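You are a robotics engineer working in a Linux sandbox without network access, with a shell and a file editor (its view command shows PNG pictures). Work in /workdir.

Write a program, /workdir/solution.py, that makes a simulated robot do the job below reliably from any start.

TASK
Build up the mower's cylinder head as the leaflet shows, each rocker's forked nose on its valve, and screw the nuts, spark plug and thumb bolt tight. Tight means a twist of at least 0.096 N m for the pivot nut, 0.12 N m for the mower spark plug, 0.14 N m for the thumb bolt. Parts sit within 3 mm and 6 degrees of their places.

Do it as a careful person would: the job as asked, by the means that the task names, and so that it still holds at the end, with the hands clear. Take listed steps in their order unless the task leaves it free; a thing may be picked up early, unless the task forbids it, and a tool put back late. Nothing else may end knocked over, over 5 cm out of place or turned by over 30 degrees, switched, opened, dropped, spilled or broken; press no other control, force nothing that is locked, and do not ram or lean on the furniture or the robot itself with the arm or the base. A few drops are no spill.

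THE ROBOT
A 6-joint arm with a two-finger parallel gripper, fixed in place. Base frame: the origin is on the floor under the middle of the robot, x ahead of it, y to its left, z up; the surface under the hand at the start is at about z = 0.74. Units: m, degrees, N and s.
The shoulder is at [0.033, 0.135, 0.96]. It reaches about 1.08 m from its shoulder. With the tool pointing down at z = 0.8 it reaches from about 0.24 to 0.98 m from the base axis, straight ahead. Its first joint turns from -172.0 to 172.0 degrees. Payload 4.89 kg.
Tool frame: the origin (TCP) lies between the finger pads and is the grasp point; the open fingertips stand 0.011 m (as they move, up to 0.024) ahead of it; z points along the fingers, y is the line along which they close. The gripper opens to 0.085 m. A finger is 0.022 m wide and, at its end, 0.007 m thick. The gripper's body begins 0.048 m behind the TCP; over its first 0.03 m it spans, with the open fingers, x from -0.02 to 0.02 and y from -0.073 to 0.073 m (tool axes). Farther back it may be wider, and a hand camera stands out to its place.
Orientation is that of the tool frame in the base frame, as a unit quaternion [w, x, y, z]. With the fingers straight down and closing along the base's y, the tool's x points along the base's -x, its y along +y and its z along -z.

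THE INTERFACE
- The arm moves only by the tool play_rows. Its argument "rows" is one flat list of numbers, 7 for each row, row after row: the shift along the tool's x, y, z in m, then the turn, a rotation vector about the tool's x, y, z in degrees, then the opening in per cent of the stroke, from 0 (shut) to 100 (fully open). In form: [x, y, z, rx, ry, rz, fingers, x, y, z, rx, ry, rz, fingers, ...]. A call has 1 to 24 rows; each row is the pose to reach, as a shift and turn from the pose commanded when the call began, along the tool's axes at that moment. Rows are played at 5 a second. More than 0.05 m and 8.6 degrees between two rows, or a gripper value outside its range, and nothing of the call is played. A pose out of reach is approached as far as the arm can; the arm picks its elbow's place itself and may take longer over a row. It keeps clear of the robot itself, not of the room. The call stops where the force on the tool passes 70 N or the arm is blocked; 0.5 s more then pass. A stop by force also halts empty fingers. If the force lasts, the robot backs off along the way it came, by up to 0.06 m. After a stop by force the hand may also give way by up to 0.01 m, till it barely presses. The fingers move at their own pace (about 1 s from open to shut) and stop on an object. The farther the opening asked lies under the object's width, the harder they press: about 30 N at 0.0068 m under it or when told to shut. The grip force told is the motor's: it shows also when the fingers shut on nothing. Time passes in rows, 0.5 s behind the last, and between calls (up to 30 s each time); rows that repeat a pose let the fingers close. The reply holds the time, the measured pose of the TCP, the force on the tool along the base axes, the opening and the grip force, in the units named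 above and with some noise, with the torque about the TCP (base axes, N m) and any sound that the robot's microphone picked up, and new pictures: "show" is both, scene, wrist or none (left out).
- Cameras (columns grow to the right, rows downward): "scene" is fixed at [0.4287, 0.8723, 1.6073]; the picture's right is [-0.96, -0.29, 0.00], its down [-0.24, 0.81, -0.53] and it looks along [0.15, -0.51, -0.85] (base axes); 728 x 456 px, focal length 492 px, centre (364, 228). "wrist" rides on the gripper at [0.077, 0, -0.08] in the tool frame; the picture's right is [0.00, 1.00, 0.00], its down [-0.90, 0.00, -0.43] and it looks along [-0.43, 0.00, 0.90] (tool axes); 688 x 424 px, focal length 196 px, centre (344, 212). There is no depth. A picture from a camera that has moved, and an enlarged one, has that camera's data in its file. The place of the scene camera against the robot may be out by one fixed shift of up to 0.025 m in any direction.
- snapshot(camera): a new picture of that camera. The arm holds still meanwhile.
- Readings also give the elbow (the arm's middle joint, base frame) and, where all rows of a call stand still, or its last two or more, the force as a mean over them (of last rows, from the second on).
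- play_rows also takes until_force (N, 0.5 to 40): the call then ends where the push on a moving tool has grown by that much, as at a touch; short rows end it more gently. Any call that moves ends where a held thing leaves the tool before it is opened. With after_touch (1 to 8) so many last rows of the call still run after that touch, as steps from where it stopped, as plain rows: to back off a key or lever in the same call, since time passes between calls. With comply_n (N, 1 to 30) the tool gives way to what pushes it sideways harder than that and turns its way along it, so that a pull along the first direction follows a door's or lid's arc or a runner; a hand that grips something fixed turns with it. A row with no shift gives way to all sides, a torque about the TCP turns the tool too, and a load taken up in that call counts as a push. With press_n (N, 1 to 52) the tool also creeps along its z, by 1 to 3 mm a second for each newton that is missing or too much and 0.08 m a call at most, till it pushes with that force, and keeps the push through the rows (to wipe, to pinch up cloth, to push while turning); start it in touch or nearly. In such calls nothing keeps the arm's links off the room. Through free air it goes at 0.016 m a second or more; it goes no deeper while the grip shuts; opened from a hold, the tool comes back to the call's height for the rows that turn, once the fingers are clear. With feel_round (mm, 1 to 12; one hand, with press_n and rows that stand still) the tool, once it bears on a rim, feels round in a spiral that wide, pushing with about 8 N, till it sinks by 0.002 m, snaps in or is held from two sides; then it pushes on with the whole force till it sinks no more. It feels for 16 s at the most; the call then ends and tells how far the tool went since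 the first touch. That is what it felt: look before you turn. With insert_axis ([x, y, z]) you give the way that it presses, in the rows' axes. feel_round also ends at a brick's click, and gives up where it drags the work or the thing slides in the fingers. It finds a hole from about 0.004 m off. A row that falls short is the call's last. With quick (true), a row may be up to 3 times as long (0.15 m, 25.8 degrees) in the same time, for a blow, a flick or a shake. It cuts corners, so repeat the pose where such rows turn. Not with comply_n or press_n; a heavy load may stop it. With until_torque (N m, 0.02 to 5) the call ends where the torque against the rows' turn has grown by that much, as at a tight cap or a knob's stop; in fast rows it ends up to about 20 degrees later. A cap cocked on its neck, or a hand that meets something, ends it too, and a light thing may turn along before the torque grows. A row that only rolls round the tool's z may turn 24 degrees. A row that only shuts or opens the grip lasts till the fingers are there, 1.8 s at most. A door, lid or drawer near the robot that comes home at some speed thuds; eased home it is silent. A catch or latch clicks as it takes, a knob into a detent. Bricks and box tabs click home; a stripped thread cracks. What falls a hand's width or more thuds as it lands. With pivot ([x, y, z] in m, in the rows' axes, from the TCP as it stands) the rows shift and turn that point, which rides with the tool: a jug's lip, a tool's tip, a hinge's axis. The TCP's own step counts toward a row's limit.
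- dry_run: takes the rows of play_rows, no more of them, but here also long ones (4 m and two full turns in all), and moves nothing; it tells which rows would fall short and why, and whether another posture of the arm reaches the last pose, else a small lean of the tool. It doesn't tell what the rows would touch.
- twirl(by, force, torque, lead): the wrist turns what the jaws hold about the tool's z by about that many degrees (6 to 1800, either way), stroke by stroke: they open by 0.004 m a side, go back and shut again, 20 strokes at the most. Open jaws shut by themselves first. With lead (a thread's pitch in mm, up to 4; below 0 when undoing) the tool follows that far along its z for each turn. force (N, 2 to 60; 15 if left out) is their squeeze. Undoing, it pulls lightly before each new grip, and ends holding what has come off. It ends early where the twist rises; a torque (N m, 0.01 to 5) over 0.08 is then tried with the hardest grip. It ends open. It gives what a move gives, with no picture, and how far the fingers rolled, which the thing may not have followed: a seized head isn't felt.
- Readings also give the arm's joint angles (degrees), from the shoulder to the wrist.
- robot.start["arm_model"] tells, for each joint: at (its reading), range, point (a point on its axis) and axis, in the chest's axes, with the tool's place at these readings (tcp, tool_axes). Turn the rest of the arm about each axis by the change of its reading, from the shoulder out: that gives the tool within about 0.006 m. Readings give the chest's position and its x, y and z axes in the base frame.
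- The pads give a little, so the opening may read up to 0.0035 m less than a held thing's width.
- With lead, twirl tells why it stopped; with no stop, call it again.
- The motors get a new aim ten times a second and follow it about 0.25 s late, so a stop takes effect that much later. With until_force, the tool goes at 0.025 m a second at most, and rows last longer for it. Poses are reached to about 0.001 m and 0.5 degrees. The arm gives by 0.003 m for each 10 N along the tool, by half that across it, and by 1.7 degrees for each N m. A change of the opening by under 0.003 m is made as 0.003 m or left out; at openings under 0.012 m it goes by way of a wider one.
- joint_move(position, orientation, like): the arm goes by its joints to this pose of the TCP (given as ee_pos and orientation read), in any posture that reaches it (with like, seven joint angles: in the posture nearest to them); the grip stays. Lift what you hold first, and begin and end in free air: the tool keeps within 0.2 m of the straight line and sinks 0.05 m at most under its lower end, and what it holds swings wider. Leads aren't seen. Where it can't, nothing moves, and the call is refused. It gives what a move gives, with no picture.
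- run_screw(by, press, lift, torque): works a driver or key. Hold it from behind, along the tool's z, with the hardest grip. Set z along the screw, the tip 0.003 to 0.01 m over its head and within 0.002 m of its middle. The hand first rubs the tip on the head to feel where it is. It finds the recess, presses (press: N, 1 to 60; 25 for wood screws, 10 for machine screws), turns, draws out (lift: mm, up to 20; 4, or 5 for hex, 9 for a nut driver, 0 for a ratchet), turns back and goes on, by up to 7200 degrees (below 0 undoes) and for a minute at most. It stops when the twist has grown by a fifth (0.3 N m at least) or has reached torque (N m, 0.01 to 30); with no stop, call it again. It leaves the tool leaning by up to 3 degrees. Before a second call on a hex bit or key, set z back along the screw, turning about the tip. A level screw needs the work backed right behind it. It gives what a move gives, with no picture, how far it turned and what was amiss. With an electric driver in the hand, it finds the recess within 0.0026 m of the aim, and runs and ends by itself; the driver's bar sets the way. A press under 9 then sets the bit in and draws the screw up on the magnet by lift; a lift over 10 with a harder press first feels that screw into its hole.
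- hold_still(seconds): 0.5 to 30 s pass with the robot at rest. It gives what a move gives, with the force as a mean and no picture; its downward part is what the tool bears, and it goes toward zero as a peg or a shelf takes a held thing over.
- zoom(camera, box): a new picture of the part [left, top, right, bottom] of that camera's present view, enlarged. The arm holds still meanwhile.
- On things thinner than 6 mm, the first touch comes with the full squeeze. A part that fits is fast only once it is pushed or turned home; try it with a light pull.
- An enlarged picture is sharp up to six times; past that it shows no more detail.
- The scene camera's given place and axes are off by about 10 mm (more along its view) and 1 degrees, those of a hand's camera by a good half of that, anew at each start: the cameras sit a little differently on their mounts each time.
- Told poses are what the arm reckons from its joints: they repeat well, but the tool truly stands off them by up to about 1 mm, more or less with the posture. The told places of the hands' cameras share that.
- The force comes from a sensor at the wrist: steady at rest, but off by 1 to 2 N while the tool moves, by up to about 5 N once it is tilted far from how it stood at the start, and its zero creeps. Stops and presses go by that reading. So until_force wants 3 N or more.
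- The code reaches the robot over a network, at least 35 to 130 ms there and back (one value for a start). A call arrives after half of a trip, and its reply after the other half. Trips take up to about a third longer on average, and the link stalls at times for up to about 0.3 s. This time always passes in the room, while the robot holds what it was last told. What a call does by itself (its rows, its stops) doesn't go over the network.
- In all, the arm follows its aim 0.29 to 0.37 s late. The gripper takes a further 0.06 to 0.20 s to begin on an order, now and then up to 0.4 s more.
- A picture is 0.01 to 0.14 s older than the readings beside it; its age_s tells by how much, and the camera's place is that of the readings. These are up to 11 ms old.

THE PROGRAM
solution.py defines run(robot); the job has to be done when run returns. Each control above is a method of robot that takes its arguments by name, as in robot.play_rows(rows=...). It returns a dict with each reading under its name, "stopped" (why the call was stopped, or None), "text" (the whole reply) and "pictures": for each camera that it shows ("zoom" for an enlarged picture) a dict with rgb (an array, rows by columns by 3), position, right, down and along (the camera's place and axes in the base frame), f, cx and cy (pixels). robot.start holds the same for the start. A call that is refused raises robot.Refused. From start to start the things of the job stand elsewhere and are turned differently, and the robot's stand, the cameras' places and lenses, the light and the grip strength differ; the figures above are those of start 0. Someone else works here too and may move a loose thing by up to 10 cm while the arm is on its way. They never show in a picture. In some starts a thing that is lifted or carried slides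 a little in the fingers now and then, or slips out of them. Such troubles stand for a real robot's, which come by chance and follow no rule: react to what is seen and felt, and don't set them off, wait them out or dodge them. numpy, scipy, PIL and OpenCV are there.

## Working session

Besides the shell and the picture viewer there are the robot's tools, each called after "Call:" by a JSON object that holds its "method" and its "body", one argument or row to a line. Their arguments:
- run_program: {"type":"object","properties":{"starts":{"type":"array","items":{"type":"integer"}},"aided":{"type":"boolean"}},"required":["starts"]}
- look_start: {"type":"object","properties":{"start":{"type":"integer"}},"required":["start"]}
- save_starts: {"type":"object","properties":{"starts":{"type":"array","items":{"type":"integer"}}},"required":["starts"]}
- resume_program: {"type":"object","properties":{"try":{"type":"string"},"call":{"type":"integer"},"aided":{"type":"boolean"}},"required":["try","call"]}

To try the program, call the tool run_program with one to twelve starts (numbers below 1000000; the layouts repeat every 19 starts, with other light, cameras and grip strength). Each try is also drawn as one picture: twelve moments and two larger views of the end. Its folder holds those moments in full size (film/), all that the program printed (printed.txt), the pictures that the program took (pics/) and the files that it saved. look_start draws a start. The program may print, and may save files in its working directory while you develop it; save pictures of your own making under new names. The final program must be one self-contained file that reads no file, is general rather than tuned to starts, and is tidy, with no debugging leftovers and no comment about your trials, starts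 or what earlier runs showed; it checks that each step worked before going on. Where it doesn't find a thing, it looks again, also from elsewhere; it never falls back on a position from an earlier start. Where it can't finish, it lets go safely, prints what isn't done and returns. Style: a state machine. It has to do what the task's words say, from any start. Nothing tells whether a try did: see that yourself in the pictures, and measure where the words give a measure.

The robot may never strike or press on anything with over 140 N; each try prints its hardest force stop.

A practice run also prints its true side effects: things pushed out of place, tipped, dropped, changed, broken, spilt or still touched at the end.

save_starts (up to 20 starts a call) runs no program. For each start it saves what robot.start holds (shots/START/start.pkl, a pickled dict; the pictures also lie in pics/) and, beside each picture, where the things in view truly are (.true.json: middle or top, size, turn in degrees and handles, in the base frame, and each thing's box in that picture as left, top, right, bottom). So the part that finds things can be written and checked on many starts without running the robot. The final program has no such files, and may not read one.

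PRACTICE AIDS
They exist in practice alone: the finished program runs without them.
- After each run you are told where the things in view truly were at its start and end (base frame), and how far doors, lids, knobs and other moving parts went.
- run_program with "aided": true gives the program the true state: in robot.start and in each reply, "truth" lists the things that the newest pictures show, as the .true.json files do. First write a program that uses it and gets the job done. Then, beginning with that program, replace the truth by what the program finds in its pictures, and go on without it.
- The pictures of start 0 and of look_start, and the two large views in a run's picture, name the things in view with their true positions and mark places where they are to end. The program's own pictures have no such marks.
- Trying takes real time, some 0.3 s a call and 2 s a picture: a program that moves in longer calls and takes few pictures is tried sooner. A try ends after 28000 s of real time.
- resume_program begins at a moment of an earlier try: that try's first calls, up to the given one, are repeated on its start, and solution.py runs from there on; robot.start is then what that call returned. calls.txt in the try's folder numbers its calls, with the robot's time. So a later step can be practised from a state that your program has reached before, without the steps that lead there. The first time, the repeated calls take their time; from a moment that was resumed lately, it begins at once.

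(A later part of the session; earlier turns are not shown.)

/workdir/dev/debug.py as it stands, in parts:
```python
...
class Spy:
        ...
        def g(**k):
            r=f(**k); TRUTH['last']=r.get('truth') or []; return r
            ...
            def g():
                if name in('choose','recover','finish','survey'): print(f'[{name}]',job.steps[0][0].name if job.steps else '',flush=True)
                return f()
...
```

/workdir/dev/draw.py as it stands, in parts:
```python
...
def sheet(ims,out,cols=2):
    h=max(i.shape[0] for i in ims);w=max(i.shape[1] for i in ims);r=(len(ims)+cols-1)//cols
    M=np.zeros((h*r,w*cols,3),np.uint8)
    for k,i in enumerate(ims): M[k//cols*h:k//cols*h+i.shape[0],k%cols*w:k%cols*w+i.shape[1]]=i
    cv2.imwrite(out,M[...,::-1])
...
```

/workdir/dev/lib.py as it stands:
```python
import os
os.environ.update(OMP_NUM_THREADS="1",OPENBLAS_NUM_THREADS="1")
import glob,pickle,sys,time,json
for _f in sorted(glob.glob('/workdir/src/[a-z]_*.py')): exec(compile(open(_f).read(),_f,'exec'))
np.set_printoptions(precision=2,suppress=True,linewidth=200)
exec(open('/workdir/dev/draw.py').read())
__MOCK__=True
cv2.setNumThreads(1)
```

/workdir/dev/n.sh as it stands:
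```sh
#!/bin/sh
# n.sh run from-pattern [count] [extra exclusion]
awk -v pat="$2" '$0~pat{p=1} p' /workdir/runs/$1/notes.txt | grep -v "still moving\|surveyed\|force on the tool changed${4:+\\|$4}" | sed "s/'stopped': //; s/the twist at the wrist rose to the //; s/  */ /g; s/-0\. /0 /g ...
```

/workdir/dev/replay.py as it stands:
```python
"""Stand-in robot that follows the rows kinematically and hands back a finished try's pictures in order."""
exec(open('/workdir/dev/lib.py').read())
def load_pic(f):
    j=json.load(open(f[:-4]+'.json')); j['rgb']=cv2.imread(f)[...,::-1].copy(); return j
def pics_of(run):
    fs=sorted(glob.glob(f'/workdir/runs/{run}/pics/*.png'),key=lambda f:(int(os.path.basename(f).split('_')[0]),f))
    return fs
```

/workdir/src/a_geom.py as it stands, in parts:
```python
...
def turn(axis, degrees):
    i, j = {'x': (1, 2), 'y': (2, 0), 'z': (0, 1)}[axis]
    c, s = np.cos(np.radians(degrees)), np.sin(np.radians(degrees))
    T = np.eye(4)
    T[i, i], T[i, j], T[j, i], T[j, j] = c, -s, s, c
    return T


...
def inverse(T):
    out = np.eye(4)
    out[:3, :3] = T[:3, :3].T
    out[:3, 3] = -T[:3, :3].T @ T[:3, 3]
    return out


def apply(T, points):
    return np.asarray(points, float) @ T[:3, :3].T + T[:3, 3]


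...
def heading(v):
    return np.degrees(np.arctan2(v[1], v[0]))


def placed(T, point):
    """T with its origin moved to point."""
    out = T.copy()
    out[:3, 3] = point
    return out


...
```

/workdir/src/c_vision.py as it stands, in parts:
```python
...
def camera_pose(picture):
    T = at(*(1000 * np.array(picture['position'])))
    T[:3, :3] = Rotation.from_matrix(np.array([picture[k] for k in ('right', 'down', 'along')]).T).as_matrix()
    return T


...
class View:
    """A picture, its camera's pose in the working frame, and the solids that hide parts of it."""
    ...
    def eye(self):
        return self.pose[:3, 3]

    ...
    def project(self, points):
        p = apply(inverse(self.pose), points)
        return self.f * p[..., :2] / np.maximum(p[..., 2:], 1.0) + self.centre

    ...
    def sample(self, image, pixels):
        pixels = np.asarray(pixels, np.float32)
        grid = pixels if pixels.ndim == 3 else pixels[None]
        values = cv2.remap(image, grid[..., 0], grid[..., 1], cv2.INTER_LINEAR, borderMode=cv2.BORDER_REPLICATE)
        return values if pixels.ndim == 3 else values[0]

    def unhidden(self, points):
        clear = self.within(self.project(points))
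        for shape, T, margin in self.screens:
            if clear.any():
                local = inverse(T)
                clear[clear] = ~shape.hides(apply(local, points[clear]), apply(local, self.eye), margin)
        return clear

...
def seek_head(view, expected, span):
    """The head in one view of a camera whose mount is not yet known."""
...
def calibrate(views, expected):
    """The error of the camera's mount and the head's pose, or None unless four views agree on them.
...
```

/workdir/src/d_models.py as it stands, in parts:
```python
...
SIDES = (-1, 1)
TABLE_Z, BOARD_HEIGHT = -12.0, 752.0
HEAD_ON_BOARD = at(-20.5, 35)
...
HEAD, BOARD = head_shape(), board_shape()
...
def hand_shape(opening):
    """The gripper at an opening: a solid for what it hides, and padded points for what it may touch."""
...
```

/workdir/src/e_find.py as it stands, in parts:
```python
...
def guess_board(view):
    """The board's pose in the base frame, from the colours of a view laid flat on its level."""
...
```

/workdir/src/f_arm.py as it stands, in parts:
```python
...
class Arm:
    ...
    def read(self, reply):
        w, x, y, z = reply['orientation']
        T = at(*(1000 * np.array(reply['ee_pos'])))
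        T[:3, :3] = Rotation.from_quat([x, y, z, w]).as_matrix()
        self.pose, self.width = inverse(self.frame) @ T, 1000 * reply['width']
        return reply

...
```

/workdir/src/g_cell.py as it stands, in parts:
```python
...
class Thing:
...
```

```bash
cd /workdir; sh dev/n.sh 026_start318 "." 200 | grep -v "second look\|\. survey\|\. head \|truth - mine\|twirl\|feet" | cut -c1-150 | head -90
```

```text
 . calibration 0.12 5 [1.72 0.66 -3.89 -0.16 0.1 0.04] [0.64, 0.63, 0.67, 0.69, 0.65]
[survey] rocker
[choose] rocker
 . located rocker 0.67 [-301.41 -68.63 5.76] 177.52 #8
 . plan False opening 72.3 up in tool [0.86 -0.04 -0.51] penalty 6.45 askew [0. 0. 0.]
 . last look 0.62 [-0.05 0.16 -0.01 0. 0. 0.06] #10
 . gripped 58.5 58.3 short 0.07
 . draw in -10.27 0
 . hold 0.76 [0.24 0.29 0.13] [-0.36 0 -0.32] 0.75 [0.52 0.57 0.43] [-0.26 -0.03 -0.42] #11
 . set down -0.19 up in tool [-0.46 0. -0.89] up in part [-1. 0. 0.]
 . located rocker 0.66 [-172.91 -80.42 8.8 ] 90.08 #12
 . plan False opening 72.3 up in tool [-0.38 0.08 -0.92] penalty 4.7 askew [0. 0. 0.]
 . last look 0.65 [0.02 -0.12 -0.12 -0.31 -0.03 0. ] #14
 . gripped 58.5 58.3 short -0.34
 . draw in 1.73 1
 . hold 0.6 [0.14 0.33 -0.04] [0.41 0.02 0.09] 0.64 [-0.33 1.49 -0.39] [1.48 0.1 -1.22] #15
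 ! t 728.5 stopped in row 14: the held thing left the tool; the commanded pose is now the measured one {}
set_down: the arm was stopped on its way
[recover] rocker
[survey] rocker
[choose] rocker
 . located rocker 0.69 [-13.66 -107.36 5.51] 177.01 #28
 . plan False opening 72.3 up in tool [0.87 0.05 -0.5 ] penalty 7.15 askew [0. 0. 0.]
 . last look 0.64 [-0.41 -0.09 0.01 0. 0 -0.04] #30
 . gripped 58.5 58.3 short -0.1
 . draw in 27.6 6
 . hold 0.73 [-0.05 0.1 -0.02] [-0.11 0.16 -0.2 ] 0.74 [-0.32 -0.14 -0.2 ] [0.08 0.18 -0.47] #31
 ! t 860.4 stopped in row 6: the held thing left the tool; the commanded pose is now the measured one {'heard': 'thud'}
set_down: the arm was stopped on its way
[recover] rocker
[survey] rocker
[choose] rocker
 . located rocker 0.65 [-151.36 -95.12 6.59] 1.7 #44
 . plan True opening 31.9 up in tool [0 0. -1.] penalty 0.0 askew [0. 0. 0.]
 . last look 0.65 [-0.4 -0.09 -0.02 0 0 -0.03] #46
 . gripped 17.9 17.9 short -0.18
 . draw in 16.31 4
 . hold 0.66 [0.21 0.34 -0.62] [-0.01 0.14 0.04] 0.66 [0.81 0.16 -0.64] [-0.45 0.11 0.55] #47
 . hold 0.66 [-0.02 -0.03 0.15] [-0.05 -0.03 0.01] 0.67 [0.16 -0.24 0.21] [-0.12 -0.03 0.13] #48
 . lowered 0.49 ride 0.0 [-0.21 -0.23]
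 . hold 0.63 [-0.07 0.3 -0.17] [-0.07 0.05 -0.06] 0.64 [0.33 0.37 0.11] [0.2 0. -0.32] #50
 . now at [-0.03 -0.26 0.73] 0.42
 . check rocker 0.63 [0.06 0.26 0.08 -0.27 -0.09 -0.22] 0.08 #52
done: rocker
[choose] nut
 . located nut 0.69 [-135.71 88.74 6.47] 0.21 #54
 . plan False opening 30.8 up in tool [0.13 0. -0.99] penalty 0.0 askew [0. 0. 0.]
 . last look 0.75 [-0.05 -0.14 0.01 0. 0 0.01] #56
 . gripped 16.9 16.8 short 0.17
 . draw in -167.54 0
 . hold 0.77 [-0.38 0.36 -0.18] [0.05 0.04 -0.07] 0.78 [-0.61 0.4 -0.35] [0.1 0.05 -0.14] #57
 . set down -0.11 up in tool [0.09 0. -1. ] up in part [0. 0. 1.]
 . located nut 0.73 [-13.67 -78.4 6.84] 0.85 #58
 . plan True opening 30.8 up in tool [0 0 -1.] penalty 0.0 askew [0. 0. 0.]
 . last look 0.74 [-0.43 -0.01 -0.03 0 0. 0.03] #60
 . gripped 16.9 16.8 short -0.36
 . draw in -1.0 0
 . hold 0.75 [-0.07 -0.21 0.06] [0.1 0.09 0.5 ] 0.77 [0.03 -0.27 0 ] [-0.22 0.07 0.94] #61
 . hold 0.59 [0.07 0.27 -0.2 ] [0.51 0. 0.39] 0.71 [0.04 0.72 -0.42] [-0.24 0.01 1.64] #62
 . lowered 8.01 ride 8.5 [-0.22 -0.13]
 . hold 0.74 [0. 0.03 0.05] [-0.03 0.02 0.2 ] 0.75 [0.12 -0.01 0.19] [-0.3 -0.01 0.58] #64
 . now at [0.13 0.12 7.99] 0.88
 . check nut 0.67 [0.07 -0.12 0.14 -0.87 -1.02 52.89] 0.14 #66
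done: nut
[choose] nut
 . located nut 0.71 [-75.56 -102.4 7.02] 0.81 #68
 . plan True opening 30.8 up in tool [0. 0 -1.] penalty 0.0 askew [0. 0. 0.]
 . last look 0.79 [-0.16 0.74 -0.02 0 0. 0.05] #70
 . gripped 16.9 16.8 short 0.03
 . draw in 23.2 5
 . hold 0.64 [0.38 -0.06 0.13] [-0.01 0.12 0.22] 0.71 [0.45 1.91 0.04] [-0.64 0.06 1.1 ] #71
 . hold 0.68 [-0.08 0.38 -0.11] [-0.1 -0.04 0.06] 0.69 [-0.17 0.47 -0.15] [-0.27 -0.04 0.31] #72
 . lowered 8.07 ride 8.5 [0.25 -0.15]
 . hold 0.73 [-0.07 0.01 -0.05] [-0.26 0. 0.08] 0.79 [-0.16 0.07 -0.09] [-0.79 0. 0.87] #74
 . now at [0.09 -0.04 8.01] 0.76
 . check nut 0.7 [-0.01 -0.07 0.26 -0.62 -0.75 52.49] 0.26 #76
done: nut
[choose] spark plug
 . located spark plug 0.71 [270.92 -78.35 54.76] 0.15 #78
 . plan True opening 38 up in tool [0. 0. -1.] penalty 0.0 askew [0. 0. 0.]
 . last look 0.63 [-0.09 0.4 -0.03 0 0. 0. ] #80
 . gripped 20.8 24 short 0.6
 . draw in -0.35 0
 . hold 0.61 [0.49 -0.27 -0.16] [0.18 0.1 0.4 ] 0.29 [-0.38 -16.26 0.16] [3.41 -0.13 5.41] #81
 . hold 0.39 [-0.25 1.23 -0.07] [0.37 0.01 0.22] 0.66 [-0.39 0.38 -0.21] [-0.5 -0.04 3.81] #82
 . lowered 4.92 ride 8.0 [-0.35 0.37]
 . hold 0.64 [-0.17 0.04 -0.19] [-0.11 -0.03 0.04] 0.44 [-0.03 -2.72 -0.14] [-0.92 -0.04 3.3 ] #84
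 . now at [-0.06 0.14 4.76] 0.5
 . check spark plug 0.67 [0.41 -0.04 0.99 0.03 0.03 30.71] 0.99 #86
done: spark plug
```

```bash
cd /workdir && python3 mkfinal.py && cp solution.py dev/final_v4.py && grep -n "note\|DROPS\|RESUME\|pickle\|open(" solution.py | head
```

```text
unused: []
long lines: []
2178 lines
```

Call:
{"method": "run_program", "body": {
  "starts": [324,325,326,327,328,329,330,331,332,333,334,335],
  "aided": false
}}

```text
start 324: the program ran to its end; ended at 1525 s after 591 calls; force stops 0; side effects: none; picture: runs/027_start324/film.png
truly, at the start (base frame, m): cover gasket middle [0.677, 0.45, 0.762], turned -90.0 degrees; push rod middle [0.554, 0.035, 0.799], turned -90.0 degrees; rocker arm middle [0.554, 0.531, 0.758], turned -41.0 degrees; push rod middle [0.554, -0.011, 0.799], turned -90.0 degrees; rocker arm middle [0.484, 0.359, 0.745], turned 179.0 degrees; valve cover middle [0.705, -0.097, 0.784], turned 57.0 degrees; pivot nut middle [0.49, 0.202, 0.748], turned -24.0 degrees; pivot nut middle [0.787, 0.325, 0.748], turned 90.0 degrees; mower spark plug middle [0.552, -0.065, 0.806], turned -90.0 degrees; thumb bolt middle [0.631, 0.037, 0.761], turned 15.0 degrees; mower cylinder head middle [0.677, 0.192, 0.815], turned -90.0 degrees; engine board middle [0.642, 0.2, 0.761], turned -90.0 degrees
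truly, at the end (base frame, m): cover gasket middle [0.677, 0.219, 0.837], turned -90.0 degrees; valve cover middle [0.677, 0.22, 0.87], turned -90.0 degrees; mower spark plug middle [0.677, 0.132, 0.855], turned 0.0 degrees; thumb bolt middle [0.677, 0.22, 0.882], turned 71.0 degrees; mower cylinder head middle [0.677, 0.192, 0.815], turned -90.0 degrees; engine board middle [0.642, 0.2, 0.761], turned -90.0 degrees; engine leaflet middle [0.918, 0.273, 0.873], turned -90.0 degrees
done: gasket
done: push rod
done: push rod
done: rocker
done: rocker
done: nut
done: nut
done: spark plug
done: cover
done: thumb bolt

start 325: the program ran to its end; ended at 1338 s after 457 calls; force stops 0; side effects: none; picture: runs/027_start325/film.png
truly, at the start (base frame, m): cover gasket middle [0.627, 0.4, 0.762], turned -90.0 degrees; push rod middle [0.504, -0.015, 0.799], turned -90.0 degrees; rocker arm middle [0.501, 0.497, 0.758], turned 162.0 degrees; push rod middle [0.504, -0.061, 0.799], turned -90.0 degrees; rocker arm middle [0.465, 0.149, 0.758], turned -52.0 degrees; valve cover middle [0.658, -0.165, 0.784], turned -161.0 degrees; pivot nut middle [0.501, 0.382, 0.758], turned -71.0 degrees; pivot nut middle [0.604, -0.01, 0.758], turned 114.0 degrees; mower spark plug middle [0.502, -0.115, 0.806], turned -90.0 degrees; thumb bolt middle [0.494, -0.255, 0.749], turned -98.0 degrees; mower cylinder head middle [0.627, 0.142, 0.815], turned -90.0 degrees; engine board middle [0.592, 0.15, 0.761], turned -90.0 degrees
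truly, at the end (base frame, m): cover gasket middle [0.627, 0.171, 0.837], turned 90.0 degrees; valve cover middle [0.627, 0.169, 0.87], turned 90.0 degrees; mower spark plug middle [0.627, 0.082, 0.855], turned 34.0 degrees; thumb bolt middle [0.627, 0.17, 0.882], turned 84.0 degrees; mower cylinder head middle [0.627, 0.143, 0.815], turned -90.0 degrees; engine board middle [0.592, 0.15, 0.761], turned -90.0 degrees; engine leaflet middle [0.869, 0.048, 0.873], turned -88.0 degrees
done: gasket
done: push rod
done: push rod
done: rocker
done: rocker
done: nut
done: nut
done: spark plug
done: cover
done: thumb bolt

start 326: the program ran to its end; ended at 1418 s after 530 calls; force stops 0; side effects: none; picture: runs/027_start326/film.png
truly, at the start (base frame, m): cover gasket middle [0.514, 0.514, 0.762], turned -45.0 degrees; push rod middle [0.721, 0.133, 0.799], turned -45.0 degrees; rocker arm middle [0.403, 0.586, 0.752], turned 179.0 degrees; push rod middle [0.753, 0.101, 0.799], turned -45.0 degrees; rocker arm middle [0.65, 0.502, 0.758], turned 34.0 degrees; valve cover middle [0.971, 0.159, 0.784], turned 121.0 degrees; pivot nut middle [0.337, 0.455, 0.758], turned -74.0 degrees; pivot nut middle [0.761, 0.201, 0.758], turned 78.0 degrees; mower spark plug middle [0.79, 0.062, 0.806], turned -45.0 degrees; thumb bolt middle [0.875, -0.015, 0.754], turned -11.0 degrees
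truly, at the end (base frame, m): cover gasket middle [0.677, 0.352, 0.837], turned -45.0 degrees; valve cover middle [0.677, 0.352, 0.87], turned -45.0 degrees; mower spark plug middle [0.739, 0.289, 0.855], turned 75.0 degrees; thumb bolt middle [0.677, 0.351, 0.882], turned -17.0 degrees; mower cylinder head middle [0.696, 0.332, 0.815], turned -45.0 degrees; engine board middle [0.666, 0.313, 0.761], turned -45.0 degrees; engine leaflet middle [0.816, 0.541, 0.873], turned -47.0 degrees
done: gasket
done: push rod
done: push rod
done: rocker
pick: the fingers met something 3 mm too early
done: rocker
done: nut
done: nut
done: spark plug
done: cover
done: thumb bolt

start 327: the program ran to its end; ended at 1802 s after 718 calls; force stops 0; side effects: none; picture: runs/027_start327/film.png
truly, at the start (base frame, m): cover gasket middle [0.727, 0.5, 0.762], turned -90.0 degrees; push rod middle [0.604, 0.085, 0.799], turned -90.0 degrees; rocker arm middle [0.637, 0.616, 0.758], turned 122.0 degrees; push rod middle [0.604, 0.039, 0.799], turned -90.0 degrees; rocker arm middle [0.561, 0.578, 0.758], turned 152.0 degrees; valve cover middle [0.778, -0.044, 0.784], turned 167.0 degrees; pivot nut middle [0.615, 0.113, 0.758], turned 84.0 degrees; pivot nut middle [0.616, 0.311, 0.758], turned -63.0 degrees; mower spark plug middle [0.602, -0.015, 0.806], turned -90.0 degrees; thumb bolt middle [0.647, -0.039, 0.762], turned -122.0 degrees; mower cylinder head middle [0.727, 0.242, 0.815], turned -90.0 degrees; engine board middle [0.692, 0.25, 0.761], turned -90.0 degrees
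truly, at the end (base frame, m): cover gasket middle [0.726, 0.27, 0.837], turned 90.0 degrees; valve cover middle [0.727, 0.27, 0.87], turned -90.0 degrees; mower spark plug middle [0.727, 0.182, 0.855], turned 39.0 degrees; thumb bolt middle [0.727, 0.27, 0.882], turned 66.0 degrees; mower cylinder head middle [0.727, 0.242, 0.815], turned -90.0 degrees; engine board middle [0.692, 0.25, 0.761], turned -90.0 degrees; engine leaflet middle [0.945, 0.333, 0.873], turned -89.0 degrees
done: gasket
done: push rod
pick: the push rod slipped out
done: push rod
pick: the rocker slipped out
done: rocker
done: rocker
done: nut
locate: the nut is not where it was
pick: the nut slipped out
done: nut
done: spark plug
done: cover
done: thumb bolt

start 328: the program ran to its end; ended at 3333 s after 1286 calls; force stops 0; side effects: none; picture: runs/027_start328/film.png
truly, at the start (base frame, m): cover gasket middle [0.727, 0.55, 0.762], turned -90.0 degrees; push rod middle [0.604, 0.135, 0.799], turned -90.0 degrees; rocker arm middle [0.616, 0.544, 0.758], turned -72.0 degrees; push rod middle [0.604, 0.089, 0.799], turned -90.0 degrees; rocker arm middle [0.737, 0.65, 0.758], turned -143.0 degrees; valve cover middle [0.731, 0.036, 0.784], turned -140.0 degrees; pivot nut middle [0.584, 0.315, 0.758], turned 98.0 degrees; pivot nut middle [0.599, 0.254, 0.758], turned 101.0 degrees; mower spark plug middle [0.602, 0.035, 0.806], turned -90.0 degrees; thumb bolt middle [0.586, -0.08, 0.756], turned -58.0 degrees
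truly, at the end (base frame, m): cover gasket middle [0.727, 0.32, 0.837], turned -90.0 degrees; valve cover middle [0.727, 0.32, 0.87], turned 90.0 degrees; mower spark plug middle [0.727, 0.232, 0.855], turned 35.0 degrees; thumb bolt middle [0.767, -0.171, 0.749], turned -89.0 degrees; mower cylinder head middle [0.727, 0.292, 0.815], turned -90.0 degrees; engine board middle [0.692, 0.3, 0.761], turned -90.0 degrees; engine leaflet middle [0.981, 0.296, 0.873], turned -92.0 degrees
insert: the arm was stopped on its way
done: gasket
done: push rod
done: push rod
locate: the rocker is not where it was
done: rocker
done: rocker
done: nut
done: nut
done: spark plug
insert: the arm was stopped on its way
done: cover
insert: the arm was stopped on its way
not done: thumb bolt

start 329: the program ran to its end; ended at 1347 s after 477 calls; force stops 0; side effects: none; picture: runs/027_start329/film.png
truly, at the start (base frame, m): cover gasket middle [0.727, 0.5, 0.762], turned -90.0 degrees; push rod middle [0.604, 0.085, 0.799], turned -90.0 degrees; rocker arm middle [0.569, 0.545, 0.758], turned -74.0 degrees; push rod middle [0.604, 0.039, 0.799], turned -90.0 degrees; rocker arm middle [0.558, 0.424, 0.758], turned 20.0 degrees; valve cover middle [0.698, 0.023, 0.784], turned -92.0 degrees; pivot nut middle [0.63, 0.47, 0.758], turned 71.0 degrees; pivot nut middle [0.788, 0.398, 0.758], turned 154.0 degrees; mower spark plug middle [0.602, -0.015, 0.806], turned -90.0 degrees; thumb bolt middle [0.602, 0.148, 0.762], turned 156.0 degrees; mower cylinder head middle [0.727, 0.242, 0.815], turned -90.0 degrees; engine board middle [0.692, 0.25, 0.761], turned -90.0 degrees
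truly, at the end (base frame, m): valve cover middle [0.728, 0.27, 0.87], turned 90.0 degrees; mower spark plug middle [0.727, 0.182, 0.855], turned 159.0 degrees; thumb bolt middle [0.727, 0.27, 0.882], turned 70.0 degrees; mower cylinder head middle [0.727, 0.242, 0.815], turned -90.0 degrees; engine leaflet middle [0.978, 0.174, 0.873], turned -82.0 degrees; engine board middle [0.692, 0.25, 0.761], turned -90.0 degrees
done: gasket
done: push rod
done: push rod
done: rocker
done: rocker
done: nut
done: nut
done: spark plug
done: cover
done: thumb bolt

start 330: the program ran to its end; ended at 1493 s after 513 calls; force stops 0; side effects: none; picture: runs/027_start330/film.png
truly, at the start (base frame, m): cover gasket middle [0.656, -0.443, 0.762], turned -135.0 degrees; push rod middle [0.275, -0.65, 0.799], turned -135.0 degrees; rocker arm middle [0.647, -0.268, 0.758], turned 161.0 degrees; push rod middle [0.243, -0.682, 0.799], turned -135.0 degrees; rocker arm middle [0.436, -0.51, 0.758], turned 127.0 degrees; valve cover middle [0.268, -0.879, 0.784], turned -44.0 degrees; pivot nut middle [0.61, -0.556, 0.758], turned -125.0 degrees; pivot nut middle [0.526, -0.424, 0.758], turned 58.0 degrees; mower spark plug middle [0.203, -0.719, 0.806], turned -135.0 degrees; thumb bolt middle [0.34, -0.814, 0.762], turned 146.0 degrees
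truly, at the end (base frame, m): cover gasket middle [0.494, -0.606, 0.837], turned -135.0 degrees; valve cover middle [0.494, -0.606, 0.87], turned -135.0 degrees; mower spark plug middle [0.431, -0.668, 0.855], turned -15.0 degrees; thumb bolt middle [0.493, -0.606, 0.882], turned -8.0 degrees; mower cylinder head middle [0.474, -0.625, 0.815], turned -135.0 degrees; engine board middle [0.454, -0.595, 0.761], turned -135.0 degrees; engine leaflet middle [0.694, -0.779, 0.873], turned -125.0 degrees
done: gasket
done: push rod
done: push rod
done: rocker
done: rocker
done: nut
done: nut
done: spark plug
pick: the fingers did not close on the cover
done: cover
done: thumb bolt

start 331: the program ran to its end; ended at 1351 s after 493 calls; force stops 0; side effects: none; picture: runs/027_start331/film.png
truly, at the start (base frame, m): cover gasket middle [0.827, 0.55, 0.762], turned -90.0 degrees; push rod middle [0.704, 0.135, 0.799], turned -90.0 degrees; rocker arm middle [0.708, 0.424, 0.758], turned -72.0 degrees; push rod middle [0.704, 0.089, 0.799], turned -90.0 degrees; rocker arm middle [0.68, 0.615, 0.758], turned 126.0 degrees; valve cover middle [0.834, -0.017, 0.784], turned -7.0 degrees; pivot nut middle [0.692, 0.33, 0.758], turned -121.0 degrees; pivot nut middle [0.781, 0.659, 0.758], turned -76.0 degrees; mower spark plug middle [0.702, 0.035, 0.806], turned -90.0 degrees; thumb bolt middle [0.699, 0.212, 0.762], turned -63.0 degrees
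truly, at the end (base frame, m): cover gasket middle [0.827, 0.32, 0.837], turned -90.0 degrees; valve cover middle [0.827, 0.32, 0.87], turned 90.0 degrees; mower spark plug middle [0.827, 0.232, 0.855], turned 32.0 degrees; thumb bolt middle [0.827, 0.32, 0.882], turned 73.0 degrees; mower cylinder head middle [0.827, 0.292, 0.815], turned -90.0 degrees; engine board middle [0.792, 0.3, 0.761], turned -90.0 degrees; engine leaflet middle [1.055, 0.267, 0.873], turned -87.0 degrees
done: gasket
done: push rod
done: push rod
done: rocker
done: rocker
done: nut
done: nut
done: spark plug
done: cover
done: thumb bolt

start 332: the program ran to its end; ended at 1326 s after 457 calls; force stops 0; side effects: none; picture: runs/027_start332/film.png
truly, at the start (base frame, m): cover gasket middle [0.627, 0.55, 0.762], turned -90.0 degrees; push rod middle [0.504, 0.135, 0.799], turned -90.0 degrees; rocker arm middle [0.62, 0.656, 0.758], turned -103.0 degrees; push rod middle [0.504, 0.089, 0.799], turned -90.0 degrees; rocker arm middle [0.522, 0.477, 0.758], turned -65.0 degrees; valve cover middle [0.633, 0.091, 0.784], turned -122.0 degrees; pivot nut middle [0.492, 0.36, 0.758], turned -166.0 degrees; pivot nut middle [0.505, 0.656, 0.758], turned 103.0 degrees; mower spark plug middle [0.502, 0.035, 0.806], turned -90.0 degrees; thumb bolt middle [0.47, 0.25, 0.755], turned 116.0 degrees
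truly, at the end (base frame, m): cover gasket middle [0.627, 0.32, 0.837], turned -90.0 degrees; valve cover middle [0.626, 0.32, 0.87], turned 90.0 degrees; mower spark plug middle [0.627, 0.232, 0.855], turned 65.0 degrees; thumb bolt middle [0.627, 0.32, 0.882], turned -111.0 degrees; mower cylinder head middle [0.627, 0.292, 0.815], turned -90.0 degrees; engine leaflet middle [0.872, 0.281, 0.873], turned -84.0 degrees; engine board middle [0.592, 0.3, 0.761], turned -90.0 degrees
done: gasket
done: push rod
done: push rod
done: rocker
done: rocker
done: nut
done: nut
done: spark plug
done: cover
done: thumb bolt

start 333: the program ran to its end; ended at 1965 s after 752 calls; force stops 0; side effects: none; picture: runs/027_start333/film.png
truly, at the start (base frame, m): cover gasket middle [0.677, 0.45, 0.762], turned -90.0 degrees; push rod middle [0.554, 0.035, 0.799], turned -90.0 degrees; rocker arm middle [0.52, 0.248, 0.758], turned 170.0 degrees; push rod middle [0.554, -0.011, 0.799], turned -90.0 degrees; rocker arm middle [0.509, 0.562, 0.758], turned 162.0 degrees; valve cover middle [0.723, -0.097, 0.784], turned 122.0 degrees; pivot nut middle [0.574, 0.246, 0.758], turned 177.0 degrees; pivot nut middle [0.497, 0.335, 0.746], turned 97.0 degrees; mower spark plug middle [0.552, -0.065, 0.806], turned -90.0 degrees; thumb bolt middle [0.519, -0.141, 0.76], turned -174.0 degrees
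truly, at the end (base frame, m): cover gasket middle [0.677, 0.22, 0.837], turned 90.0 degrees; valve cover middle [0.676, 0.22, 0.87], turned 90.0 degrees; mower spark plug middle [0.677, 0.132, 0.855], turned 0.0 degrees; thumb bolt middle [0.677, 0.22, 0.882], turned 66.0 degrees; mower cylinder head middle [0.677, 0.193, 0.815], turned -90.0 degrees; engine board middle [0.642, 0.2, 0.761], turned -90.0 degrees; engine leaflet middle [0.937, 0.264, 0.873], turned -80.0 degrees
pick: the gasket slipped out
done: gasket
done: push rod
done: push rod
done: rocker
done: rocker
set_down: the arm was stopped on its way
set_down: the arm was stopped on its way
done: nut
pick: the nut slipped out
done: nut
done: spark plug
locate: the cover is not where it was
done: cover
done: thumb bolt

start 334: the program ran to its end; ended at 1268 s after 468 calls; force stops 0; side effects: none; picture: runs/027_start334/film.png
truly, at the start (base frame, m): cover gasket middle [0.777, 0.55, 0.762], turned -90.0 degrees; push rod middle [0.654, 0.135, 0.799], turned -90.0 degrees; rocker arm middle [0.612, 0.641, 0.758], turned -97.0 degrees; push rod middle [0.654, 0.089, 0.799], turned -90.0 degrees; rocker arm middle [0.595, 0.315, 0.752], turned -91.0 degrees; valve cover middle [0.757, -0.017, 0.784], turned -8.0 degrees; pivot nut middle [0.636, 0.391, 0.758], turned 135.0 degrees; pivot nut middle [0.615, 0.275, 0.758], turned 125.0 degrees; mower spark plug middle [0.652, 0.035, 0.806], turned -90.0 degrees; thumb bolt middle [0.652, 0.194, 0.762], turned -77.0 degrees
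truly, at the end (base frame, m): cover gasket middle [0.777, 0.32, 0.837], turned -90.0 degrees; valve cover middle [0.777, 0.32, 0.87], turned 90.0 degrees; mower spark plug middle [0.777, 0.232, 0.855], turned 49.0 degrees; thumb bolt middle [0.777, 0.32, 0.882], turned 71.0 degrees; mower cylinder head middle [0.777, 0.293, 0.815], turned -90.0 degrees; engine board middle [0.742, 0.3, 0.761], turned -90.0 degrees; engine leaflet middle [1.03, 0.289, 0.873], turned -92.0 degrees
done: gasket
done: push rod
done: push rod
done: rocker
done: rocker
done: nut
done: nut
done: spark plug
done: cover
done: thumb bolt

start 335: the program ran to its end; ended at 1933 s after 766 calls; force stops 0; side effects: none; picture: runs/027_start335/film.png
truly, at the start (base frame, m): cover gasket middle [0.677, 0.5, 0.762], turned -90.0 degrees; push rod middle [0.554, 0.085, 0.799], turned -90.0 degrees; rocker arm middle [0.558, 0.536, 0.758], turned -85.0 degrees; push rod middle [0.554, 0.039, 0.799], turned -90.0 degrees; rocker arm middle [0.543, 0.454, 0.758], turned -178.0 degrees; valve cover middle [0.729, -0.045, 0.784], turned -100.0 degrees; pivot nut middle [0.5, 0.454, 0.748], turned 9.0 degrees; pivot nut middle [0.678, 0.575, 0.758], turned 53.0 degrees; mower spark plug middle [0.552, -0.015, 0.806], turned -90.0 degrees; thumb bolt middle [0.481, -0.153, 0.749], turned -176.0 degrees; mower cylinder head middle [0.677, 0.242, 0.815], turned -90.0 degrees; engine board middle [0.642, 0.25, 0.761], turned -90.0 degrees
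truly, at the end (base frame, m): cover gasket middle [0.678, 0.27, 0.837], turned -90.0 degrees; valve cover middle [0.678, 0.27, 0.87], turned -90.0 degrees; mower spark plug middle [0.677, 0.182, 0.855], turned 60.0 degrees; thumb bolt middle [0.677, 0.27, 0.882], turned -21.0 degrees; mower cylinder head middle [0.677, 0.242, 0.815], turned -90.0 degrees; engine board middle [0.642, 0.25, 0.761], turned -90.0 degrees; engine leaflet middle [0.949, 0.222, 0.873], turned -87.0 degrees
done: gasket
done: push rod
done: push rod
done: rocker
locate: the rocker is not where it was
done: rocker
set_down: the arm was stopped on its way
insert: the arm was stopped on its way
done: nut
done: nut
done: spark plug
insert: the arm was stopped on its way
done: cover
set_down: the arm was stopped on its way
done: thumb bolt
```

```bash
cd /workdir; sed -n 52,190p src/e_find.py; grep -n "^TABLE\b\|^TABLE =\|def neighbours_shape" -A12 src/d_models.py | head -50
```

```text
def novelty(view):
    """How surely each pixel differs from an earlier picture taken from the same place, or else from its surroundings."""
    earlier = view.earlier
    if earlier is None:
        before = tints(cv2.medianBlur(view.rgb, 25))
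    else:
        pixels = np.float32([(0.2, 0.3), (0.8, 0.3), (0.8, 0.8), (0.2, 0.8)] * view.size)
        ground = [view.eye - view.eye[2] / ray[2] * ray for ray in map(view.ray, pixels)]
        warp = cv2.getPerspectiveTransform(np.float32(earlier.project(ground)), pixels)
        before = cv2.warpPerspective(tints(earlier.soft), warp, view.rgb.shape[1::-1], borderMode=cv2.BORDER_REPLICATE)
    now, near = tints(view.soft), np.ones((5, 5))
    now -= np.median(now - before, (0, 1))
    excess = np.maximum(0, np.maximum(now - cv2.dilate(before, near), cv2.erode(before, near) - now))
    return np.float32(1 - np.exp(-((excess / (0.06, 0.1, 0.3)) ** 2).sum(-1)))


def room_at(points, solids):
    """The distance from each point to the nearest of some things."""
    return np.min([thing.distances(points.reshape(-1, 3)) for thing in solids], 0).reshape(points.shape[:-1])


def is_green(T, views):
    """Whether a gasket's colour shows in a pose; the bare rim of the head has the same outline."""
    points = apply(T, GASKET_LINE)
    greens = np.concatenate([v.sample(tints(v.soft), v.project(points))[v.unhidden(points + 2 * UP), 0] for v in views])
    return np.sum(greens > 0.3) > 0.6 * len(greens)


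def gasket_near(point, views):
    """The score and the pose of the gasket, laid so that the rays through the green pixels meet it."""
    eyes, rays = np.zeros((0, 3)), np.zeros((0, 3))
    for v in views:
        green = v.ray(np.argwhere(tints(v.soft)[::3, ::3, 0] > 0.38)[:, ::-1] * 3.0)
        green = green[norm(np.cross(point - v.eye, green)) < 125]
        green = green[::1 + len(green) // 50]
        eyes, rays = np.vstack([eyes, 0 * green + v.eye]), np.vstack([rays, green])
    if len(rays) < 15:
        return 0.0, at(*point)

    def misses(x, guess):
        offsets = apply(guess @ from_vector(x), GASKET_LINE) - eyes[:, None]
        return np.sqrt(((offsets ** 2).sum(-1) - (offsets @ rays[..., None])[..., 0] ** 2).min(1) + 9)

    ups = [UP] + [slanted(55, yaw) for yaw in range(0, 360, 60)]
    guesses = [at(*point) @ spin @ tipping(up, UP) for up in ups for spin in spins(45, 180)]
    results = [(least_squares(misses, np.zeros(6), loss='cauchy', f_scale=8, x_scale=20, max_nfev=25, args=[T]), T)
               for T in guesses]
    result, T = min(results, key=lambda entry: entry[0].cost)
    fits = [fit(GASKET.shape, T @ from_vector(result.x) @ spin, views, (4, 4, 4, 6, 6, 6), 4) for spin in spins(90, 180)]
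    return max(((score * is_green(T, views), T) for score, T in fits), key=lambda entry: entry[0])


class Survey:
    """Views of the whole bench, laid on its surface to tell where each kind's colour stands out."""

    CELL = 2.5

    def __init__(self, views, board, standing):
        self.views, self.sights = views, {}
        x, y = np.meshgrid(np.arange(-640, 640, self.CELL), np.arange(-240, FARTHEST_FOOT, self.CELL))
        self.ground = apply(board.pose, np.stack([x, y, np.full_like(x, TABLE_Z)], -1))
        for thing in [board] + standing:
            local = apply(inverse(thing.pose), self.ground)[..., :2]
            for corners in (piece.corners for piece in thing.shape.pieces if np.ptp(piece.corners, axis=0)[:2].min() > 30):
                under = np.all((local > corners[:, :2].min(0)) & (local < corners[:, :2].max(0)), -1)
                self.ground[under, 2] = np.maximum(self.ground[under, 2], apply(thing.pose, corners)[:, 2].max())
        self.odds = np.where((abs(self.ground[..., 2] - 30) < 25) | (np.abs(x) > 480) | (y < -215), 0.4, 1)
        bare = (np.abs(x) < 360) & (np.abs(y) < 125) & (self.ground[..., 2] < 5)
        self.tints = [tints(v.soft) for v in views]
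        self.weights = [1 + 2 * novelty(v) if v.earlier else 1 for v in views]
        on_board = [v.sample(t, v.project(self.ground))[seen & bare] for v, t, seen in zip(views, self.tints, self.seen(8))]
        usual = np.median(np.vstack(on_board), 0)
        for t, colours in zip(self.tints, on_board):
            t -= np.r_[usual[:2], np.median(colours[:, 2]) if len(colours) > 500 else usual[2]].astype(np.float32)

    def seen(self, lift):
        """For each view, where it shows the points at some height over the surface."""
        if lift not in self.sights:
            points = (self.ground + lift * UP).reshape(-1, 3)
            self.sights[lift] = [v.unhidden(points).reshape(self.odds.shape) for v in self.views]
        return self.sights[lift]

    def leads(self, kind, lift):
        """The points at some height over the surface where a part of this kind may lie, each with its promise."""
        points, total, count = self.ground + lift * UP, 0.0, 0.3
        for v, t, weight, seen in zip(self.views, self.tints, self.weights, self.seen(lift)):
            like = weight * np.exp(-0.5 * (((t - kind.colour) / kind.spread) ** 2).sum(-1)).astype(np.float32)
            total, count = total + seen * v.sample(like, v.project(points)), count + seen
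        size = kind.spot / self.CELL
        promise = cv2.GaussianBlur(total / count, (0, 0), size * (1.5 if kind is GASKET else 1))
        if kind.spot < 20:
            promise -= cv2.GaussianBlur(total / count, (0, 0), 2.5 * size)
        peaks = (promise == cv2.dilate(promise, np.ones((int(4 * size),) * 2))) & (promise > 0.008)
        return list(zip((promise * self.odds)[peaks], points[peaks]))

    def finds(self, kind, taken, thorough):
        """What may be parts of a kind, apart from the things already known: score, pose and the views of each."""
        leads = sorted((lead for lift in kind.lifts for lead in self.leads(kind, lift)), key=lambda lead: -lead[0])
        tried = []
        for promise, point in leads:
            is_new = all(norm(point - other) > 3 * kind.spot for other in tried) and room_at(point[None], taken)[0] > 4
            views = self.showing(point) if is_new and len(tried) < (4 if thorough else 16) else []
            if views:
                tried.append(point)
                score, T = recognise(kind, point, views, 20 if kind is ROCKER else kind.spot + 4, thorough)
                yield score * min(1.0, 0.55 + 3.5 * promise), T, views

    def showing(self, point):
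        """The two views that show a point best."""
        views = [v for v in self.views if v.unhidden(point[None] + 5 * UP)[0]]
        return sorted(views, key=lambda v: np.abs(v.project(point) / v.size - 0.5).max())[:2]


def attitudes(kind, thorough=False):
    """The ways a part of this kind may lie."""
    any_way_up = [(slanted(np.degrees(np.arccos(1 - (2 * k + 1) / 90)), 137.5 * k), 360) for k in range(90)]
    rests = any_way_up if thorough else kind.rests
    step = float(np.clip(400 / kind.shape.radius, 6, 15)) * (1.3 if thorough else 1)
    return [spin @ tipping(up, UP) for up, period in rests for spin in spins(step, period)]


def recognise(kind, anchor, views, span, thorough=False):
    """The score and the pose of a part whose anchor is near a point."""
    if kind is GASKET:
        return gasket_near(anchor, views)
    guesses = [placed(R, anchor - R[:3, :3] @ kind.anchor) for R in attitudes(kind, thorough)]
    return search(kind.shape, guesses, views, span, (4, 4, 4, 10, 10, 10), 12 if thorough else 6)


# ---------------------------------------------------------------- rods, which shine and have no colour to go by

def stroke(direction, start, end):
    """A filter that takes the mean along a line, between two distances from its middle."""
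    along = np.array([np.cos(direction), np.sin(direction)])
    ends = [np.int32(np.round(32 + distance * along)).tolist() for distance in (start, end)]
    line = cv2.line(np.zeros((65, 65), np.float32), *ends, 1)
    return line / line.sum()


37:def neighbours_shape(feet):
38-    """The leaflet, whose foot stands so far back in each of the STRIPS, and the room taken at the board's ends."""
39-    slopes = [Piece([(x, y, z) for x in (left, right) for y, z in ((foot, TABLE_Z), (362, 256), (460, 256), (460, TABLE_Z))])
40-              for left, right, foot in zip(STRIPS, STRIPS[1:], feet)]
41-    return Shape(slopes + [box(-600, -412, 60, 300, TABLE_Z, 50), box(412, 600, 60, 400, TABLE_Z, 70)], spacing=0)
42-
43-
44-def gasket_shape():
45-    pieces = []
46-    for s in SIDES:
47-        pieces += [box(-50, 50, s * 46, s * 39, 0, 2), box(s * 50, s * 43, -39, 39, 0, 2),
48-                   cylinder(7.9, 0, 2, 0, s * 53)]
49-    return Shape(pieces, [hole(2.9, z, 0, s * 53, facing) for s in SIDES for z, facing in ((2, 1), (0, -1))], 2.5)
--
104:TABLE = Shape([box(-900, 900, -260, 600, -90, TABLE_Z)], spacing=0)
105-STAND = Shape([box(-300, 200, -245, 245, 0, 805), cylinder(90, 805, 1060, 60)], spacing=0)
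106-
107-FULL_OPENING = 85.3
108-
109-
110-def fingertip(opening):
111-    """How far the fingertips stand ahead of the TCP."""
112-    return np.sqrt(57.5 ** 2 - (opening / 2 - 5.7) ** 2) - 33.5
113-
114-
115-def surface_points(piece, spacing):
116-    points = []
```

View /workdir/runs/027_start328/film.png

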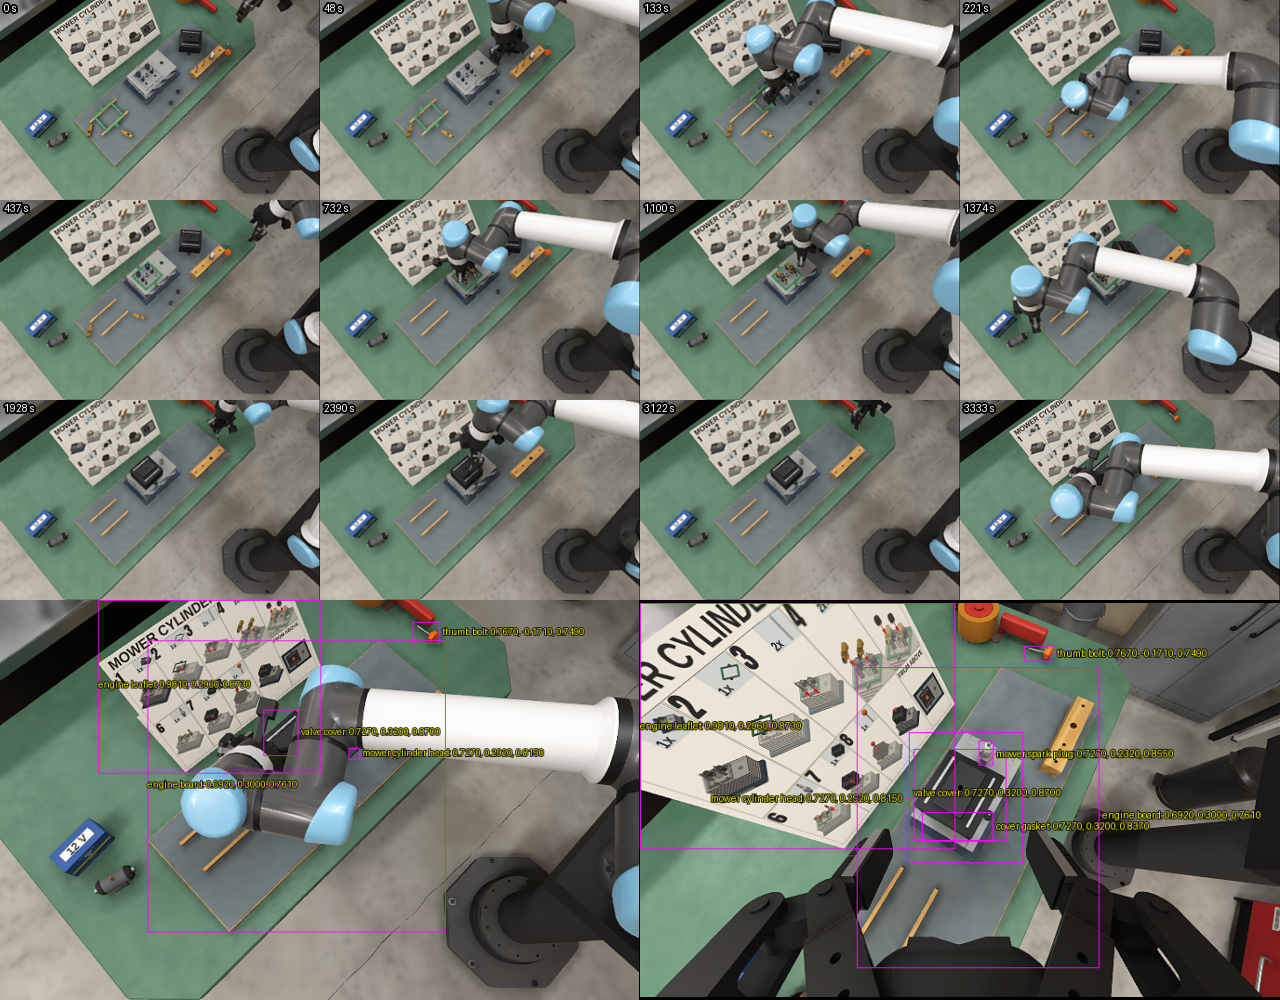

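```bash
cd /workdir && grep -n "STRIPS\|NEAREST_FOOT\|FARTHEST_FOOT\|neighbours" src/*.py | cut -c1-170; cat > dev/t_ends.py <<'EOF'
exec(open('/workdir/dev/replay.py').read())
def note(*a,**k): pass
MOUNT=np.eye(4); MOUNT[:3,3]=(77,0,-80); MOUNT[:3,:3]=Rotation.from_matrix(np.array([(0,1,0),(-.9019,0,-.4319),(-.4319,0,.9019)]).T).as_matrix()
def first_survey(run):
    fs=[f for f in pics_of(run) if '/000_' not in f]; P=[load_pic(f) for f in fs[:15]]
    sc,F=guess_board(View(P[0],camera_pose(P[0])))
    def V(p,E=np.eye(4),more=()):
        C=inverse(F)@camera_pose(p); return View(p,C@E,[(hand_shape(85)[0],C@inverse(MOUNT),.8),*more])
    score,T=seek_head(V(P[1]),HEAD_ON_BOARD,70); head=placed(turn('z',heading(T[:3,0])),(*T[:2,3],0))
    E,T=calibrate([V(p) for p in P[2:7]],head); B=placed(turn('z',heading(T[:3,0])),(*T[:2,3],0))@inverse(HEAD_ON_BOARD)
    return [V(p,E,[(BOARD,B,.3),(HEAD,T,.3)]) for p in P[7:15]],Thing(BOARD,B),Thing(HEAD,T),F,E,V
if 't_ends' in sys.argv[0]:
    ims=[]
    for run in sys.argv[1:]:
        views,board,head,F,E,V=first_survey(run)
        for s in SIDES:
            x,y=np.meshgrid(np.arange(340,660,1.)*s,np.arange(320,-60,-1.)); g=apply(board.pose,np.stack([x,y,0*x+TABLE_Z],-1))
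            for v in (views[:2] if s<0 else views[6:]):
                im=v.sample(v.rgb,v.project(g)); im[~v.unhidden(g.reshape(-1,3)).reshape(x.shape)]//=4
                for yy in (60,100,150): im[320-yy,::2]=255
                for xx in (412,500,600): im[::2,xx-340]=255
                ims.append(im)
    sheet(ims,'/workdir/v/a.png',4)
EOF
timeout 300 python3 dev/t_ends.py 027_start328 027_start326
```

```text
src/a_geom.py:109:        for i, (triangle, neighbours) in enumerate(zip(hull.simplices, hull.neighbors)):
src/a_geom.py:110:            for k, j in enumerate(neighbours):
src/d_models.py:10:STRIPS, NEAREST_FOOT, FARTHEST_FOOT = np.linspace(-420, 460, 12), 176.0, 250.0
src/d_models.py:37:def neighbours_shape(feet):
src/d_models.py:38:    """The leaflet, whose foot stands so far back in each of the STRIPS, and the room taken at the board's ends."""
src/d_models.py:40:              for left, right, foot in zip(STRIPS, STRIPS[1:], feet)]
src/e_find.py:38:    """How far back the bare, green table shows behind the board, in each of the STRIPS."""
src/e_find.py:39:    x, y = np.meshgrid(np.arange(STRIPS[0], STRIPS[-1], 4.0), np.arange(NEAREST_FOOT, FARTHEST_FOOT, 2.0))
src/e_find.py:45:    for left, right in zip(STRIPS, STRIPS[1:]):
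src/e_find.py:48:        feet.append(max(NEAREST_FOOT, y[is_taken, 0].min(initial=FARTHEST_FOOT) - 4))
src/e_find.py:111:        x, y = np.meshgrid(np.arange(-640, 640, self.CELL), np.arange(-240, FARTHEST_FOOT, self.CELL))
src/e_find.py:211:                if abs(x) < 620 and -215 < y < FARTHEST_FOOT:
src/g_cell.py:41:        self.neighbours = neighbours_shape([NEAREST_FOOT] * len(STRIPS))
src/g_cell.py:50:        room = [Thing(shape, self.board.pose) for shape in (TABLE, self.neighbours)] + [Thing(STAND, inverse(self.arm.frame))]
src/i_job.py:143:            cell.neighbours = neighbours_shape(leaflet_feet(views, cell.board))
src/i_job.py:195:        taken = cell.things()[2:] + [Thing(cell.neighbours, cell.board.pose)]
src/i_job.py:237:        fixed = [cell.head] + [Thing(shape, cell.board.pose) for shape in (FIXTURES, BOARD_EDGES, cell.neighbours)]
```

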